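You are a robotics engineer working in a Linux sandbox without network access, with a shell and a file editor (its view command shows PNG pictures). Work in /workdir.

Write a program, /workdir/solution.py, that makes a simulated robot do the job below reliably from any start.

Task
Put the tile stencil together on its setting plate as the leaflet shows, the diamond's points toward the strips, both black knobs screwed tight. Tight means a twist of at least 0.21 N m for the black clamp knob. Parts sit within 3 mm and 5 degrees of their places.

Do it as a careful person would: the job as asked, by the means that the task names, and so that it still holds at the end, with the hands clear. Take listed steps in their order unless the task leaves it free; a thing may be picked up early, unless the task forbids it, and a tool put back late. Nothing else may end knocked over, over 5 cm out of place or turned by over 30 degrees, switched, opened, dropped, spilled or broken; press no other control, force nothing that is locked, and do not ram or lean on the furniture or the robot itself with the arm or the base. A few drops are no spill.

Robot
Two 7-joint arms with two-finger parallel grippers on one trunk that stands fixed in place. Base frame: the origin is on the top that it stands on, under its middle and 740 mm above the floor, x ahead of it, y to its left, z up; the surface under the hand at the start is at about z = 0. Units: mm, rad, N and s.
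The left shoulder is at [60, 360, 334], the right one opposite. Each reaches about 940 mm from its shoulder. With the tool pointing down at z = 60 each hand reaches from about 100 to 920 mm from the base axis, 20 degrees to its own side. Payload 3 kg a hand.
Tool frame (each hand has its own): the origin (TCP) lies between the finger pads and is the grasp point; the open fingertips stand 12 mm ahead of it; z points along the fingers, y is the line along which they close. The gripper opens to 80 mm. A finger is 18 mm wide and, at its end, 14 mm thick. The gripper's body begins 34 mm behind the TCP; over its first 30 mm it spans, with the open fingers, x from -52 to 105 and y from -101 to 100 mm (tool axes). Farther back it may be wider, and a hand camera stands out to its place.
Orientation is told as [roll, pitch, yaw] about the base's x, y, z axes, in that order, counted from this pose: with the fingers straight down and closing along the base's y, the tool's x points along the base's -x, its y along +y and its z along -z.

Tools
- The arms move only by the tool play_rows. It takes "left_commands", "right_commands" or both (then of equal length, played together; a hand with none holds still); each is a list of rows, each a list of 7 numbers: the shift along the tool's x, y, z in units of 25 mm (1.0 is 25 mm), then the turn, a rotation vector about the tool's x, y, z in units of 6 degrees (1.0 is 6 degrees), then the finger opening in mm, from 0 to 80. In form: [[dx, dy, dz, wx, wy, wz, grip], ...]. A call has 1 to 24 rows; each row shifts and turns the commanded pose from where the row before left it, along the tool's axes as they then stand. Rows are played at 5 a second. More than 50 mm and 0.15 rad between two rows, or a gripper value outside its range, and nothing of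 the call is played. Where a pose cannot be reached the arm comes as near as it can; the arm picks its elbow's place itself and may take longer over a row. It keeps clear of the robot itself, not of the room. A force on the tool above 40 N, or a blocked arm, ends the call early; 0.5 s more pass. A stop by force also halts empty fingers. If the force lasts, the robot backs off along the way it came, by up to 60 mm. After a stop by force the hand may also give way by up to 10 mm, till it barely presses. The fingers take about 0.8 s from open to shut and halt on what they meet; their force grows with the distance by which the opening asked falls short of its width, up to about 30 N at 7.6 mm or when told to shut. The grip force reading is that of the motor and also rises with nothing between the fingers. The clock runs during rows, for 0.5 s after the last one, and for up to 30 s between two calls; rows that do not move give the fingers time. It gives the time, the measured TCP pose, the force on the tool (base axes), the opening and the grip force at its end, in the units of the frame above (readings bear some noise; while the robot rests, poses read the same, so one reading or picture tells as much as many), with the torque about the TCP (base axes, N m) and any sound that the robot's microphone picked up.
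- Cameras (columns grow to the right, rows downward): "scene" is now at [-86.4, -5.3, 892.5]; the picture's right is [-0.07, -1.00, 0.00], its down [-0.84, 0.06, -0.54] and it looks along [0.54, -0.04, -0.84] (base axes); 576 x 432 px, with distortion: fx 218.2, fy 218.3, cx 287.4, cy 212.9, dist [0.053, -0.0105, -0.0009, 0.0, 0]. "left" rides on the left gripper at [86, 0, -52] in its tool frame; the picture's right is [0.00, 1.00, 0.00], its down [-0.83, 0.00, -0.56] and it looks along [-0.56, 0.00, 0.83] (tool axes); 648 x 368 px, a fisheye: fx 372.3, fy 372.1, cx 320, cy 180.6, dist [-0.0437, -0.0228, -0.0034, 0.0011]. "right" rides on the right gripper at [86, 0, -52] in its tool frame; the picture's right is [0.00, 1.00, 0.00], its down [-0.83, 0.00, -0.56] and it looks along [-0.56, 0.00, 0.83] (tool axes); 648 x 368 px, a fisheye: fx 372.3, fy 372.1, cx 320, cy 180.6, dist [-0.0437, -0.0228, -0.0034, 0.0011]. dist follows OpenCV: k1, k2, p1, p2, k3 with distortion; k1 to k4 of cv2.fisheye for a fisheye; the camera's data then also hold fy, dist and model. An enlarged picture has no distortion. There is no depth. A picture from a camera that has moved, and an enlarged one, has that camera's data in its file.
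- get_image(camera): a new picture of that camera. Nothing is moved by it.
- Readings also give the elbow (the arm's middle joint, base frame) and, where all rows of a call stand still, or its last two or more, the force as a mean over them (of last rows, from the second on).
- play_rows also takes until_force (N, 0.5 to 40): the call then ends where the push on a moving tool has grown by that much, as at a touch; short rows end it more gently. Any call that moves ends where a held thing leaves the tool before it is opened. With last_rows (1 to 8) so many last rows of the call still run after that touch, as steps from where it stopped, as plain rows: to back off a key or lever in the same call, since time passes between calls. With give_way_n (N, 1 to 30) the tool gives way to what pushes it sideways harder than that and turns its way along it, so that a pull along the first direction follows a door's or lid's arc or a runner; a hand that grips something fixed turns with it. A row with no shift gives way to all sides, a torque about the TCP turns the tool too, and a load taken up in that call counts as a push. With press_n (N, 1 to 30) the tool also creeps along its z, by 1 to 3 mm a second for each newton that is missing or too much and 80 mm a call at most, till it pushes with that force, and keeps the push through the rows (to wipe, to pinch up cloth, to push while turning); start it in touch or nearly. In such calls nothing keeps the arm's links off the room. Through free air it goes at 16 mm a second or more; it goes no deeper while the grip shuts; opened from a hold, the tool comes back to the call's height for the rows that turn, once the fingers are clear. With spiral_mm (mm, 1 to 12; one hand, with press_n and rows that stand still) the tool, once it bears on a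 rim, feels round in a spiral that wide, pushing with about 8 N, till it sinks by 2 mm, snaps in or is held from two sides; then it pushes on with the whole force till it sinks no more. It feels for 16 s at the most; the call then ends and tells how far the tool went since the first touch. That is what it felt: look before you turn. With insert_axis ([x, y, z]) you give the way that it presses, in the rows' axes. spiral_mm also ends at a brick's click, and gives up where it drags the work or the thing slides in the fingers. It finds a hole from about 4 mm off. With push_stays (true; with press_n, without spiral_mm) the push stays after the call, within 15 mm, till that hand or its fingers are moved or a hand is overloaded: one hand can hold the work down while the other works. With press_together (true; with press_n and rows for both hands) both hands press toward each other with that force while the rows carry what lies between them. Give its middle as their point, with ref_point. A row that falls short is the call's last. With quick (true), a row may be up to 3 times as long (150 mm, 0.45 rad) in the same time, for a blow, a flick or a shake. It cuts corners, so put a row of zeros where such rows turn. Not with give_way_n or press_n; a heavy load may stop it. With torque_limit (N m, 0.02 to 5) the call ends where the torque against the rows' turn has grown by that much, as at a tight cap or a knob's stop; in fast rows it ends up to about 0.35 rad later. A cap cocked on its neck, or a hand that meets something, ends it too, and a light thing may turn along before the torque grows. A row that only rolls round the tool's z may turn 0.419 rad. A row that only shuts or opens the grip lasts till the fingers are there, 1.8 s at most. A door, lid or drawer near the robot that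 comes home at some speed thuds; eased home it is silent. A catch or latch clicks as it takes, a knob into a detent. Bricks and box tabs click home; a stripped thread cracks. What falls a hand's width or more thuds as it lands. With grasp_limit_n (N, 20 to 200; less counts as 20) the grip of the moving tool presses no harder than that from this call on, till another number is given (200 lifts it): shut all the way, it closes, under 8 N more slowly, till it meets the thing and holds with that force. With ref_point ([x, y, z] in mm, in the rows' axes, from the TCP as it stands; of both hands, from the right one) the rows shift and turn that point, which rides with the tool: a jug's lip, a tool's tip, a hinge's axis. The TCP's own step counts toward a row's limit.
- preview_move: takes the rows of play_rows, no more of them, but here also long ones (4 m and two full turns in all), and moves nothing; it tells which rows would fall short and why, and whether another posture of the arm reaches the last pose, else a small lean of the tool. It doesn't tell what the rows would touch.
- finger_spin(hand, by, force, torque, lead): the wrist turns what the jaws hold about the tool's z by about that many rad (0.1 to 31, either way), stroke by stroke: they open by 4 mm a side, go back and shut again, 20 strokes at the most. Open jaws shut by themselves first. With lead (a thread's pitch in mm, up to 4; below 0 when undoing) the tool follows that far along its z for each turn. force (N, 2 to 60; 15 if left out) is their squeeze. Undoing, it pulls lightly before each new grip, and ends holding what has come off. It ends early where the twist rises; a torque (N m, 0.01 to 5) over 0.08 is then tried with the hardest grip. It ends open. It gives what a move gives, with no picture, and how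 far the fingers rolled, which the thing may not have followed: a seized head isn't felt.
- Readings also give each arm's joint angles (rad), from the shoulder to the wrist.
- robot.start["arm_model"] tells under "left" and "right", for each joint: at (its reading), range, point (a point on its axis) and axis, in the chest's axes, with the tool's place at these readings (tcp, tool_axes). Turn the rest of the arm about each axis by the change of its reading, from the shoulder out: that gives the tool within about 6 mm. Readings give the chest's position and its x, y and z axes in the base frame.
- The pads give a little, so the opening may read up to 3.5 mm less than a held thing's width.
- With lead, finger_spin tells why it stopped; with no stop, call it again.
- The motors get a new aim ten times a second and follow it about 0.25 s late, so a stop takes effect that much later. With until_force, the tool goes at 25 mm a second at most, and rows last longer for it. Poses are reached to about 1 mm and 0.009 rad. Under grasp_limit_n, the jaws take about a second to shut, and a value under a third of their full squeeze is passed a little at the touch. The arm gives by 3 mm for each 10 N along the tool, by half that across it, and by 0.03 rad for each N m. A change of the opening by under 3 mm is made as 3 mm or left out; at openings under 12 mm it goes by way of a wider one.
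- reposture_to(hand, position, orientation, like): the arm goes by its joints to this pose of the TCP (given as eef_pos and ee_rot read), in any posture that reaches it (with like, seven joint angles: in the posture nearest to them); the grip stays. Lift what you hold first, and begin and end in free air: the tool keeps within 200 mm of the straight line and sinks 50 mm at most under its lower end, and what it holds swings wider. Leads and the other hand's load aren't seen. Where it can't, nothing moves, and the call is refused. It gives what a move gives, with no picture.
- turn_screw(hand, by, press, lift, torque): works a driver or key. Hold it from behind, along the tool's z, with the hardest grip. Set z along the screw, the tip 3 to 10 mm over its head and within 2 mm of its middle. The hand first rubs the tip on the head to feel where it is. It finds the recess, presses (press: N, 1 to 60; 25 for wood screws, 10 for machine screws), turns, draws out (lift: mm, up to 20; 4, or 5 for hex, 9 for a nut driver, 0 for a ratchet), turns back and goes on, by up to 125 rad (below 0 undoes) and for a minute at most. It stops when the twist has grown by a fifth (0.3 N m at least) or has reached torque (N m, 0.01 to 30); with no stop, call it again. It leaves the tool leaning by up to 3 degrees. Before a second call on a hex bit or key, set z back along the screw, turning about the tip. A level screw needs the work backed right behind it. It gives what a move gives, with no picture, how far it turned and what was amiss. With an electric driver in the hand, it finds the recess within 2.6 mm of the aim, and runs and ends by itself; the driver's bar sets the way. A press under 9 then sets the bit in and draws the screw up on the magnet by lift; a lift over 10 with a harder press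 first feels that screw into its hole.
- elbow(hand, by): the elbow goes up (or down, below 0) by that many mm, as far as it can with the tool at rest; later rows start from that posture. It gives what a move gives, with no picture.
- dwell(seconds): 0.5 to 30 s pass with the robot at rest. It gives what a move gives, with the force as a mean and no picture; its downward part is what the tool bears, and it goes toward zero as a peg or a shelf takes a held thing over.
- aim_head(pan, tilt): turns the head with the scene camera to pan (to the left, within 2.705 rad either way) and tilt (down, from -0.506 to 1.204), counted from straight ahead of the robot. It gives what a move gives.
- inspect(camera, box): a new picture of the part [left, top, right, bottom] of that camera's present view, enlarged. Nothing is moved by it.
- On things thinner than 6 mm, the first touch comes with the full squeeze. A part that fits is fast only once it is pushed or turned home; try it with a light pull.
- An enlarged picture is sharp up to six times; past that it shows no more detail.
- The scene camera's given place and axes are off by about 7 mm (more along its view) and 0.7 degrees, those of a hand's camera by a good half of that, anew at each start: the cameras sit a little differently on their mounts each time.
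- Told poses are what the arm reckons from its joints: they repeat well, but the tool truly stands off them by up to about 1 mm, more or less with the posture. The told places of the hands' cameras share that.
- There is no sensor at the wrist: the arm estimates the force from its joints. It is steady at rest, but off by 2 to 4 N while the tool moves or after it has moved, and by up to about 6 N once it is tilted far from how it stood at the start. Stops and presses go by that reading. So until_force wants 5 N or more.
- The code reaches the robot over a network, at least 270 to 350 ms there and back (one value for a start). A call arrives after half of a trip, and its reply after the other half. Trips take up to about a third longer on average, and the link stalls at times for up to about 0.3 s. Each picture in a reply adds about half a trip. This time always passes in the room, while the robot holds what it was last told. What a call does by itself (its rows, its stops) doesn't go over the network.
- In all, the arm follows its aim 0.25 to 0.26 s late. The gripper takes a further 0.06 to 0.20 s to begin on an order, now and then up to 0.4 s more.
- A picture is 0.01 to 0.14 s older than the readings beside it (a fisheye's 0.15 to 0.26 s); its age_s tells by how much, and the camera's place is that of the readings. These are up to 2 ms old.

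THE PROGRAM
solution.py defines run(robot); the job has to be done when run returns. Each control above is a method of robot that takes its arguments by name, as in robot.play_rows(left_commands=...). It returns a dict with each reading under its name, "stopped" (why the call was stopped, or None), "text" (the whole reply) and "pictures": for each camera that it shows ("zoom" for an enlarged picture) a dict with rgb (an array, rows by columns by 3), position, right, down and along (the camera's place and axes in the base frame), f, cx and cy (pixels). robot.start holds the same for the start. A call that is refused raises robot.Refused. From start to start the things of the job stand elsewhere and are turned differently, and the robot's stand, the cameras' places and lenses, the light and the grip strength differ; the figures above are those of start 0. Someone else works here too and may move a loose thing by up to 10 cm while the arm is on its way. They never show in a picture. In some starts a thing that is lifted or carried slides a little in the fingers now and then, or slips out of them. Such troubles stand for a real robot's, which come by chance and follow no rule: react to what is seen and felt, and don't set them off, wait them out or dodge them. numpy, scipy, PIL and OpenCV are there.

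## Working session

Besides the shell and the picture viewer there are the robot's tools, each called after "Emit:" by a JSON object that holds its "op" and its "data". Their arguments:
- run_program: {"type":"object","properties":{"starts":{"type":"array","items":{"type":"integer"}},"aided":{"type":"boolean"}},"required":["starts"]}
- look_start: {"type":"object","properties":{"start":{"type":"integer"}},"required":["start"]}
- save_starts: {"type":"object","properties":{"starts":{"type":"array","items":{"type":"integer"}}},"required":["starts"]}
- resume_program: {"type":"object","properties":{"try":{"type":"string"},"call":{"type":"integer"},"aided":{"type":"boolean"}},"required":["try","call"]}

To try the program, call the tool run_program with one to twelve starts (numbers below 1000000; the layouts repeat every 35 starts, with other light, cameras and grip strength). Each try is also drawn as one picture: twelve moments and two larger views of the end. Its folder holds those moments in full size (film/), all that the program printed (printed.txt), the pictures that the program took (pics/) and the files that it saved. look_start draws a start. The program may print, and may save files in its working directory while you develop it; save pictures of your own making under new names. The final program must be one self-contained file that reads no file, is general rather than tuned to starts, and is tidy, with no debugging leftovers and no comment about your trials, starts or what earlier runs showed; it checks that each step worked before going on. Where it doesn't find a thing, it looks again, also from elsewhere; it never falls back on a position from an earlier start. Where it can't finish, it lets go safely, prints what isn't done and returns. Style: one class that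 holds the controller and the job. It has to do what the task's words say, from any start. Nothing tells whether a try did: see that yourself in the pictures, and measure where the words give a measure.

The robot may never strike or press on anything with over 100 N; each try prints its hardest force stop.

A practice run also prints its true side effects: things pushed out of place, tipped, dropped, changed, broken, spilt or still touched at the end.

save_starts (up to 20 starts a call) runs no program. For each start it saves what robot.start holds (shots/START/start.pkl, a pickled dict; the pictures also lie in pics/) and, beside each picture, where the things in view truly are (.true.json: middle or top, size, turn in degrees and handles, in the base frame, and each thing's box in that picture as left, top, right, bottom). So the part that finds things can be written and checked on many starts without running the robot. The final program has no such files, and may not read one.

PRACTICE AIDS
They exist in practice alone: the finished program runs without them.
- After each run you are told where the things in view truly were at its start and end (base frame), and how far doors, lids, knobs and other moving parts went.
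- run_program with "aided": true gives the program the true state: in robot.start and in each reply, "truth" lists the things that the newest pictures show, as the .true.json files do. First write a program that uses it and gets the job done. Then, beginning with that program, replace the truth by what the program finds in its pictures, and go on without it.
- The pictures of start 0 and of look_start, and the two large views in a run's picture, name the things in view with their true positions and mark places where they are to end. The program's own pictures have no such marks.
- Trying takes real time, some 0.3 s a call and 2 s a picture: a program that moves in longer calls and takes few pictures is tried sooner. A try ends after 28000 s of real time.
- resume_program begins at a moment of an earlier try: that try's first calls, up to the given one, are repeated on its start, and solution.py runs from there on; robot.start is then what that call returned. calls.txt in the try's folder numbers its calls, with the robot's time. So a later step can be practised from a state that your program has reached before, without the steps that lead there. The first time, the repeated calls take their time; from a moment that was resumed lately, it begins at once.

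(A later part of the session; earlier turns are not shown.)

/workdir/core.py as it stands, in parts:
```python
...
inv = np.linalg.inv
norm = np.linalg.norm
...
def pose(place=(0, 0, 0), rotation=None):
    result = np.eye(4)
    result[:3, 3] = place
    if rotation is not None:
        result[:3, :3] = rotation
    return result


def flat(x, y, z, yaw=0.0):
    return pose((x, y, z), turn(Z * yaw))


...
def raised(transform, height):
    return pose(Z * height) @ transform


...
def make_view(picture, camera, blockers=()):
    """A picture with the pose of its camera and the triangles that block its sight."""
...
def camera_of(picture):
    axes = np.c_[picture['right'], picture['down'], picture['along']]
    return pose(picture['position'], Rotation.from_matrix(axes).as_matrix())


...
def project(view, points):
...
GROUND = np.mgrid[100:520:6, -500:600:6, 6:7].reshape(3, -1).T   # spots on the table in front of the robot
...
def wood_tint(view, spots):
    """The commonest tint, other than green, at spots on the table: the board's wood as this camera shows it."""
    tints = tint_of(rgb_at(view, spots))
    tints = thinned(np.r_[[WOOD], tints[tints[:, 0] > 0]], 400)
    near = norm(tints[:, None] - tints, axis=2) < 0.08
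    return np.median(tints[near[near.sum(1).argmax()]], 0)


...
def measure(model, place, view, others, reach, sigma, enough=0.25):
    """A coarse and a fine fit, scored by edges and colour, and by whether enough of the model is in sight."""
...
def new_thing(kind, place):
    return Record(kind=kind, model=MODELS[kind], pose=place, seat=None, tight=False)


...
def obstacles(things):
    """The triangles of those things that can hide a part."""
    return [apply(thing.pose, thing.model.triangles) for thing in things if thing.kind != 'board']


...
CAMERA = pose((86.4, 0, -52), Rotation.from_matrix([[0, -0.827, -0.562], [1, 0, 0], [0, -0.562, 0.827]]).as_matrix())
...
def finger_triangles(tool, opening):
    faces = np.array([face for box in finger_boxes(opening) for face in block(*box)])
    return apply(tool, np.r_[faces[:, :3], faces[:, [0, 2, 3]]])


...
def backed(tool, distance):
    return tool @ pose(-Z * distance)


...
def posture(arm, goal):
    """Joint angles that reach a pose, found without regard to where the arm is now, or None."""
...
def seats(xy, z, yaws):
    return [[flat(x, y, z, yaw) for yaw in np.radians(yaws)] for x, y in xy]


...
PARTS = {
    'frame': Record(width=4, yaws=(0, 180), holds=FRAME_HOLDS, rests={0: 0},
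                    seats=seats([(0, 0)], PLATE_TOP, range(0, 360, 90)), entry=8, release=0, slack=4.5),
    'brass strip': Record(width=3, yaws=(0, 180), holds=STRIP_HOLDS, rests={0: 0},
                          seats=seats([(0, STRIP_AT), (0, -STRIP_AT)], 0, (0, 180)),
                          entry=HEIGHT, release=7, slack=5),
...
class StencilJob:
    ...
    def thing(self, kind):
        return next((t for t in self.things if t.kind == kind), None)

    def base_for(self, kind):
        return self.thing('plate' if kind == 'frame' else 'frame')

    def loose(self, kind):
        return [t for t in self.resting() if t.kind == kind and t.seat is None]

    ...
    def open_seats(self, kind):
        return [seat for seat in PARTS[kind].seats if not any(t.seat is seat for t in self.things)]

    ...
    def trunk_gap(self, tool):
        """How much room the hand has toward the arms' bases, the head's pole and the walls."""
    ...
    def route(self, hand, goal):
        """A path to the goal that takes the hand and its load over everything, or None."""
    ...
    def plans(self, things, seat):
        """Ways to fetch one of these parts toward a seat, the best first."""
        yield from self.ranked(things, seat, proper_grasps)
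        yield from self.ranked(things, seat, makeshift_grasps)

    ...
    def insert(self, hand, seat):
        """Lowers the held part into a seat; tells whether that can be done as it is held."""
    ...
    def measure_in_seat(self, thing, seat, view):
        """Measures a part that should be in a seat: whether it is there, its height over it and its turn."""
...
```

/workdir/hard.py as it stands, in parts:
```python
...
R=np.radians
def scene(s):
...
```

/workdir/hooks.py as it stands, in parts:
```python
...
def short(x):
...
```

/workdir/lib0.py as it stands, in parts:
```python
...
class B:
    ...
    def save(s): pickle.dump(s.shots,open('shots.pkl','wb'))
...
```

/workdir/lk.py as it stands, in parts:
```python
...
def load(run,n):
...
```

```bash
cd /workdir; sed -n '130,175p' runs/042_start26/calls.txt | tr '\n' ';'; cat > h3.py <<'EOF'
from hard import *
j=scene(26);th=j.loose('brass strip')[0];seat=PARTS['brass strip'].seats[0]
for p in itertools.islice(j.plans([th],seat),14):
    arm=j.arms[p.hand];arm.grip=21;g=backed(p.tool,45);r=j.route(p.hand,g)
    print(p.hand,short(p.tool),short(p.grasp),'room',round(j.trunk_gap(p.tool)),round(j.trunk_gap(g)),round(j.trunk_gap(backed(raised(p.tool,20),35))),posture(arm,p.tool).round(2),r and len(r))
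EOF
export OMP_NUM_THREADS=1 OPENBLAS_NUM_THREADS=1; timeout 100 python3 h3.py | cut -c1-200; python3 - <<'EOF'
from PIL import Image
import glob
f=sorted(glob.glob('/workdir/runs/042_start30/pics/*.png'),key=lambda x:int(x.split('/')[-1].split('_')[0]))
g=[x for x in f if 481<=int(x.split('/')[-1].split('_')[0])<=560][:8]
print([x.split('/')[-1] for x in g])
o=Image.new('RGB',(648*3,368*3))
for i,x in enumerate(g): o.paste(Image.open(x).convert('RGB'),(i%3*648,i//3*368))
o.save('/workdir/v/a.png')
EOF
```

```text
130 282.6 s reposture_to;131 283.0 s preview_move;132 287.1 s play_rows;133 287.5 s get_image;134 291.0 s preview_move;135 294.7 s play_rows;136 297.6 s reposture_to;137 300.9 s reposture_to;138 325.6 s aim_head;139 326.0 s get_image;140 326.6 s inspect;141 327.2 s inspect;142 327.8 s inspect;143 341.7 s reposture_to;144 344.5 s reposture_to;145 344.9 s preview_move;146 349.0 s play_rows;147 349.4 s get_image;148 354.0 s preview_move;149 357.7 s play_rows;150 360.5 s reposture_to;151 363.9 s reposture_to;152 396.4 s reposture_to;153 399.4 s reposture_to;154 399.7 s preview_move;155 403.8 s play_rows;156 404.3 s get_image;157 407.9 s preview_move;158 411.8 s play_rows;159 414.7 s reposture_to;160 418.1 s reposture_to;161 445.1 s aim_head;162 445.6 s get_image;163 446.1 s inspect;164 446.6 s inspect;165 447.2 s inspect;166 459.5 s reposture_to;167 462.3 s reposture_to;168 462.8 s preview_move;169 466.9 s play_rows;170 467.4 s get_image;171 471.3 s preview_move;172 474.9 s play_rows;173 477.8 s reposture_to;174 481.1 s reposture_to;175 514.0 s reposture_to;left (198.0,469.6,36.5 y-90.0 t142.5) (54.6,0.0,24.5 y180.0 t142.5) room 15 -10 -4 [-0.94  0.13  0.05  2.99  0.66  0.67  0.03] 15
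left (198.0,469.6,36.5 y90.0 t142.5) (54.6,-0.0,24.5 y-0.0 t142.5) room 15 -10 -4 [-0.94  0.13  0.05  2.99  0.66  0.67 -3.11] 16
left (198.0,469.7,36.0 y90.0 t144.2) (54.7,0.0,24.0 y-0.0 t144.2) room 14 -2 4 [-0.92  0.12  0.05  3.    0.68  0.63 -3.11] 15
left (198.0,469.7,36.0 y-90.0 t144.2) (54.7,0.0,24.0 y180.0 t144.2) room 14 -2 4 [-0.92  0.12  0.05  3.    0.68  0.63  0.03] 15
left (198.0,480.7,36.0 y90.0 t144.2) (65.7,0.0,24.0 y-0.0 t144.2) room 14 -13 -7 [-0.95  0.13  0.05  2.98  0.63  0.65 -3.1 ] 16
left (198.0,460.6,35.9 y-90.0 t137.0) (45.6,-0.0,23.9 y-180.0 t137.0) room 5 -26 -19 [-0.97  0.18  0.05  2.95  0.64  0.75  0.02] 16
left (198.0,480.7,36.0 y-90.0 t144.2) (65.7,0.0,24.0 y180.0 t144.2) room 14 -13 -7 [-0.95  0.13  0.05  2.98  0.63  0.65  0.04] 15
left (198.0,480.7,31.0 y90.0 t144.2) (65.7,0.0,19.0 y-0.0 t144.2) room 14 -13 -7 [-0.95  0.16  0.05  2.97  0.65  0.63 -3.12] 16
left (198.0,480.7,31.0 y-90.0 t144.2) (65.7,0.0,19.0 y180.0 t144.2) room 14 -13 -7 [-0.95  0.16  0.05  2.97  0.65  0.63  0.02] 15
['481_left.png', '483_left.png', '495_left.png', '498_left.png', '523_left.png', '526_left.png', '551_left.png', '555_left.png']
```

View /workdir/v/a.png

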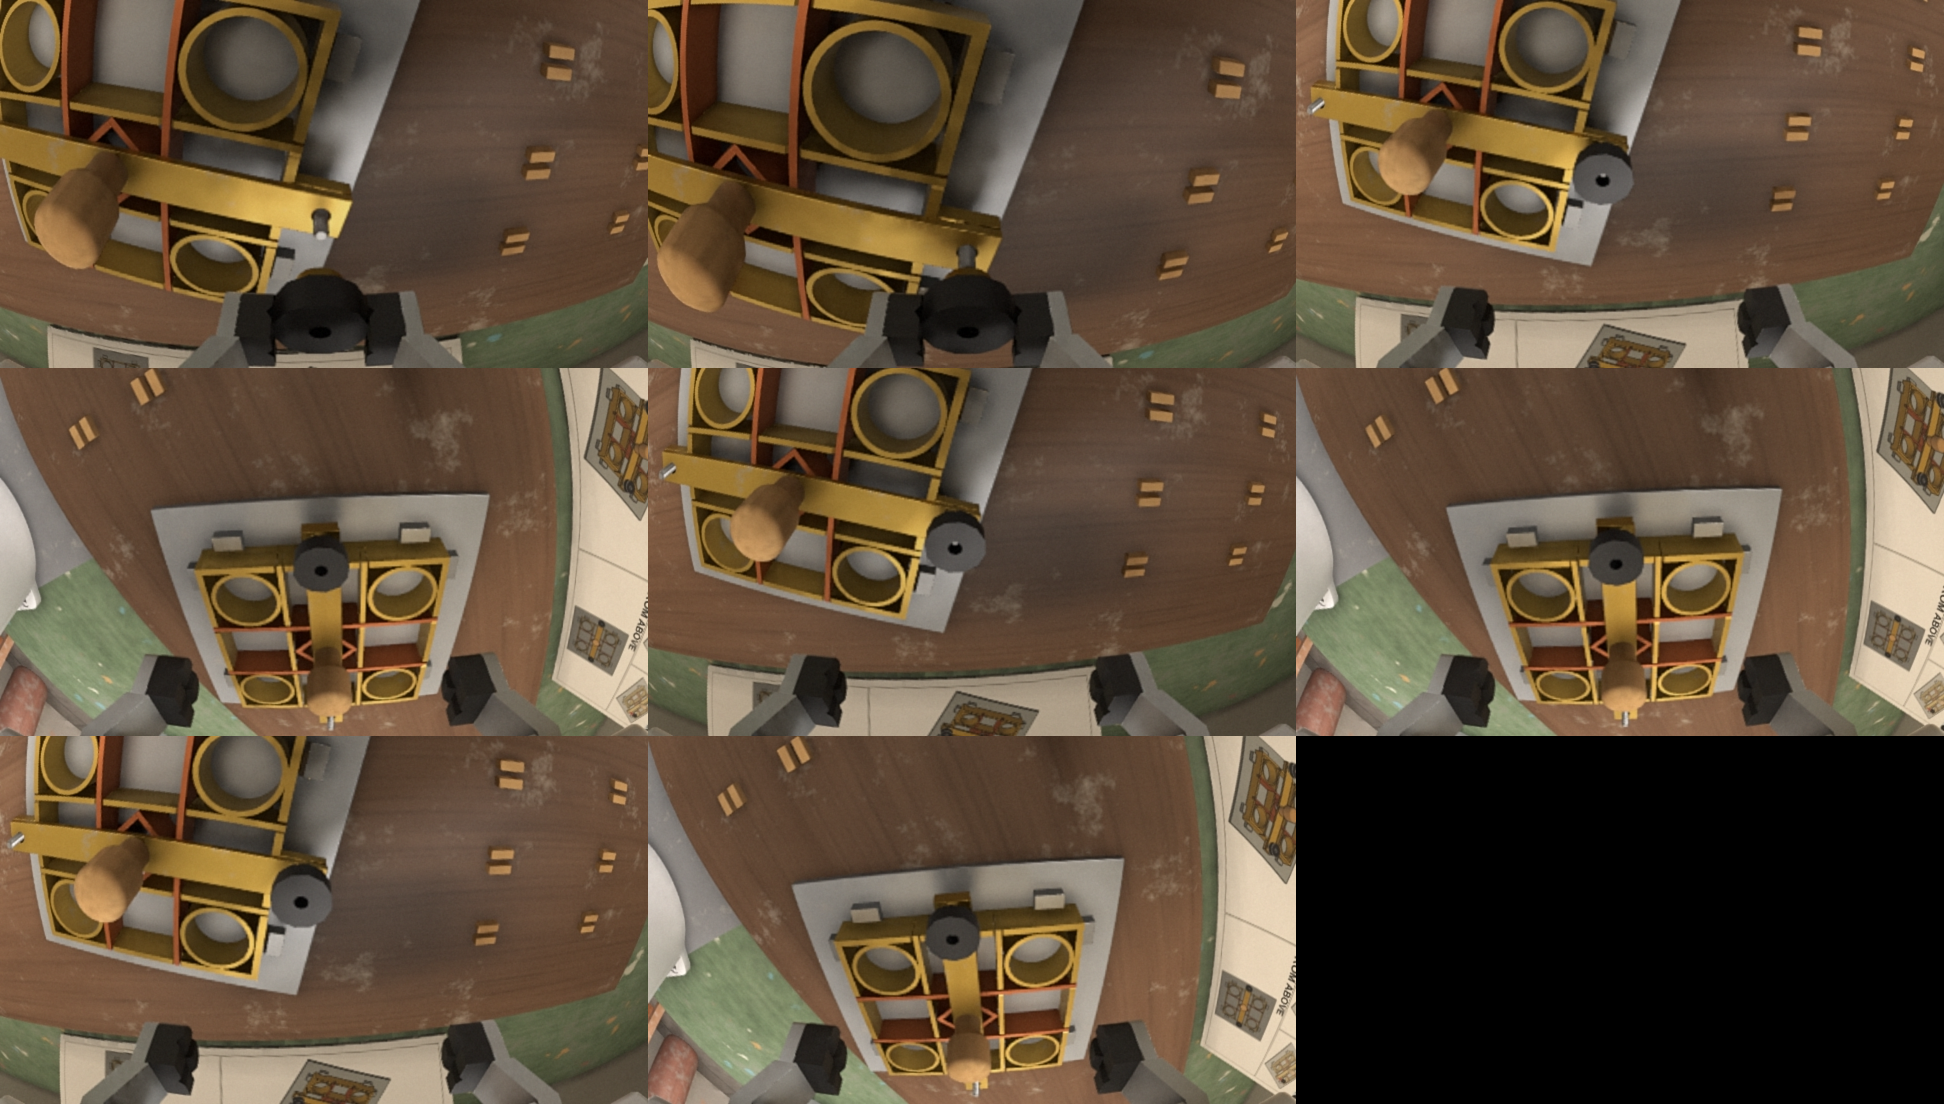

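```bash
cd /workdir; cat > h4.py <<'EOF'
from hard import *
import json
from PIL import Image
def pic(run,name):
    d=json.load(open(f'runs/{run}/pics/{name}.json'));d['rgb']=np.array(Image.open(f'runs/{run}/pics/{name}.png').convert('RGB'));return d
d=pic('042_start30','495_left');print({k:v for k,v in d.items() if k!='rgb'})
j=scene(28);j.things=[t for t in j.things if t.kind=='board'];j.things[0].pose=flat(353,150,0)
j.things.append(new_thing('plate',flat(329,169,12,R(-108))))
for k in ('frame','brass strip','copper strip','ring','diamond','handle'):
    for seat in list(j.open_seats(k)):
        t=new_thing(k,j.base_for(k).pose@seat[0]);t.seat=seat;j.things.append(t)
for name in ('495_left','498_left','523_left','526_left','551_left','555_left'):
    p=pic('042_start30',name);p.setdefault('f',p.get('fx'));cam=camera_of(p);tool=cam@inv(CAMERA)
    v=make_view(p,cam,[finger_triangles(tool,80)]);v.wood=wood_tint(v,GROUND[norm(GROUND-(329,169,15),axis=1)>150])
    fr=j.thing('frame');o=obstacles(t for t in j.things if t is not fr)
    f=measure(fr.model,fr.pose,v,o,8,(8,8,8,.02,.02,.05));f=measure(fr.model,f.pose,v,o,3,(8,8,8,.02,.02,.05))
    v=make_view(p,fr.pose@inv(f.pose)@cam,[finger_triangles(tool,80)]);v.wood=wood_tint(v,GROUND[norm(GROUND-(329,169,15),axis=1)>150])
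    seat=max(PARTS['knob'].seats,key=lambda s:(fr.pose@s[0])[1,3]);k=new_thing('knob',fr.pose@seat[0])
    r=j.measure_in_seat(k,seat,v);m=measure(k.model,r.pose,v,obstacles(j.things),3,(1,1,1,.01,.01,.1))
    print(name,round(f.met,2),r.there,round(r.height,1),short(r.pose),'met',round(m.met,2),'col',round(m.colour,2),v.wood)
EOF
export OMP_NUM_THREADS=1 OPENBLAS_NUM_THREADS=1; timeout 100 python3 h4.py | cut -c1-400; python3 - <<'EOF'
from PIL import Image,ImageDraw
import glob,json,sys
sys.path.insert(0,'/workdir')
from core import *
o=Image.new('RGB',(576*3,432*2))
for i,r in enumerate(('042_start26','042_start33','042_start25','042_start28','042_start32','034_start128')):
    f=sorted(glob.glob(f'/workdir/runs/{r}/pics/*scene.png'))[1]
    p=json.load(open(f[:-4]+'.json'));im=Image.open(f).convert('RGB');p['rgb']=np.array(im);p.setdefault('f',p.get('fx'))
    v=make_view(p,camera_of(p));dr=ImageDraw.Draw(im)
    for y in (-900,-800,-700,700,800,900):
        dr.line([tuple(q) for q in project(v,np.array([(x,y,0.) for x in range(200,901,50)]))],fill=(255,0,0))
    o.paste(im,(i%3*576,i//3*432))
o.save('/workdir/v/a.png')
EOF
```

```text
{'position': [268.7, 257.8, 196.2], 'right': [0.0632, 0.9979, 0.0061], 'down': [0.8229, -0.0556, 0.5655], 'along': [0.5647, -0.0307, -0.8247], 'f': 372.3, 'cx': 320.0, 'cy': 180.6, 'fy': 372.1, 'dist': [-0.0437, -0.0228, -0.0034, 0.0011], 'model': 'fisheye', 'age_s': 0.161}
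495_left 0.61 True -0.1 (356.1,252.8,43.9 y-103.0 t0.6) met 0.79 col 0.94 [0.31 0.3 ]
498_left 0.58 True -0.2 (355.7,252.7,43.9 y-103.0 t0.5) met 0.76 col 0.92 [0.3  0.29]
523_left 0.63 True -0.1 (356.0,252.9,43.9 y-105.8 t0.6) met 0.78 col 0.91 [0.31 0.3 ]
526_left 0.56 True -0.2 (355.7,252.8,43.9 y-105.5 t0.5) met 0.75 col 0.94 [0.3  0.29]
551_left 0.62 True 0.4 (356.0,252.8,44.7 y-109.2 t0.5) met 0.81 col 0.94 [0.31 0.3 ]
555_left 0.47 True 3.3 (355.8,251.4,47.1 y-105.5 t1.9) met 0.65 col 0.91 [0.3  0.28]
```

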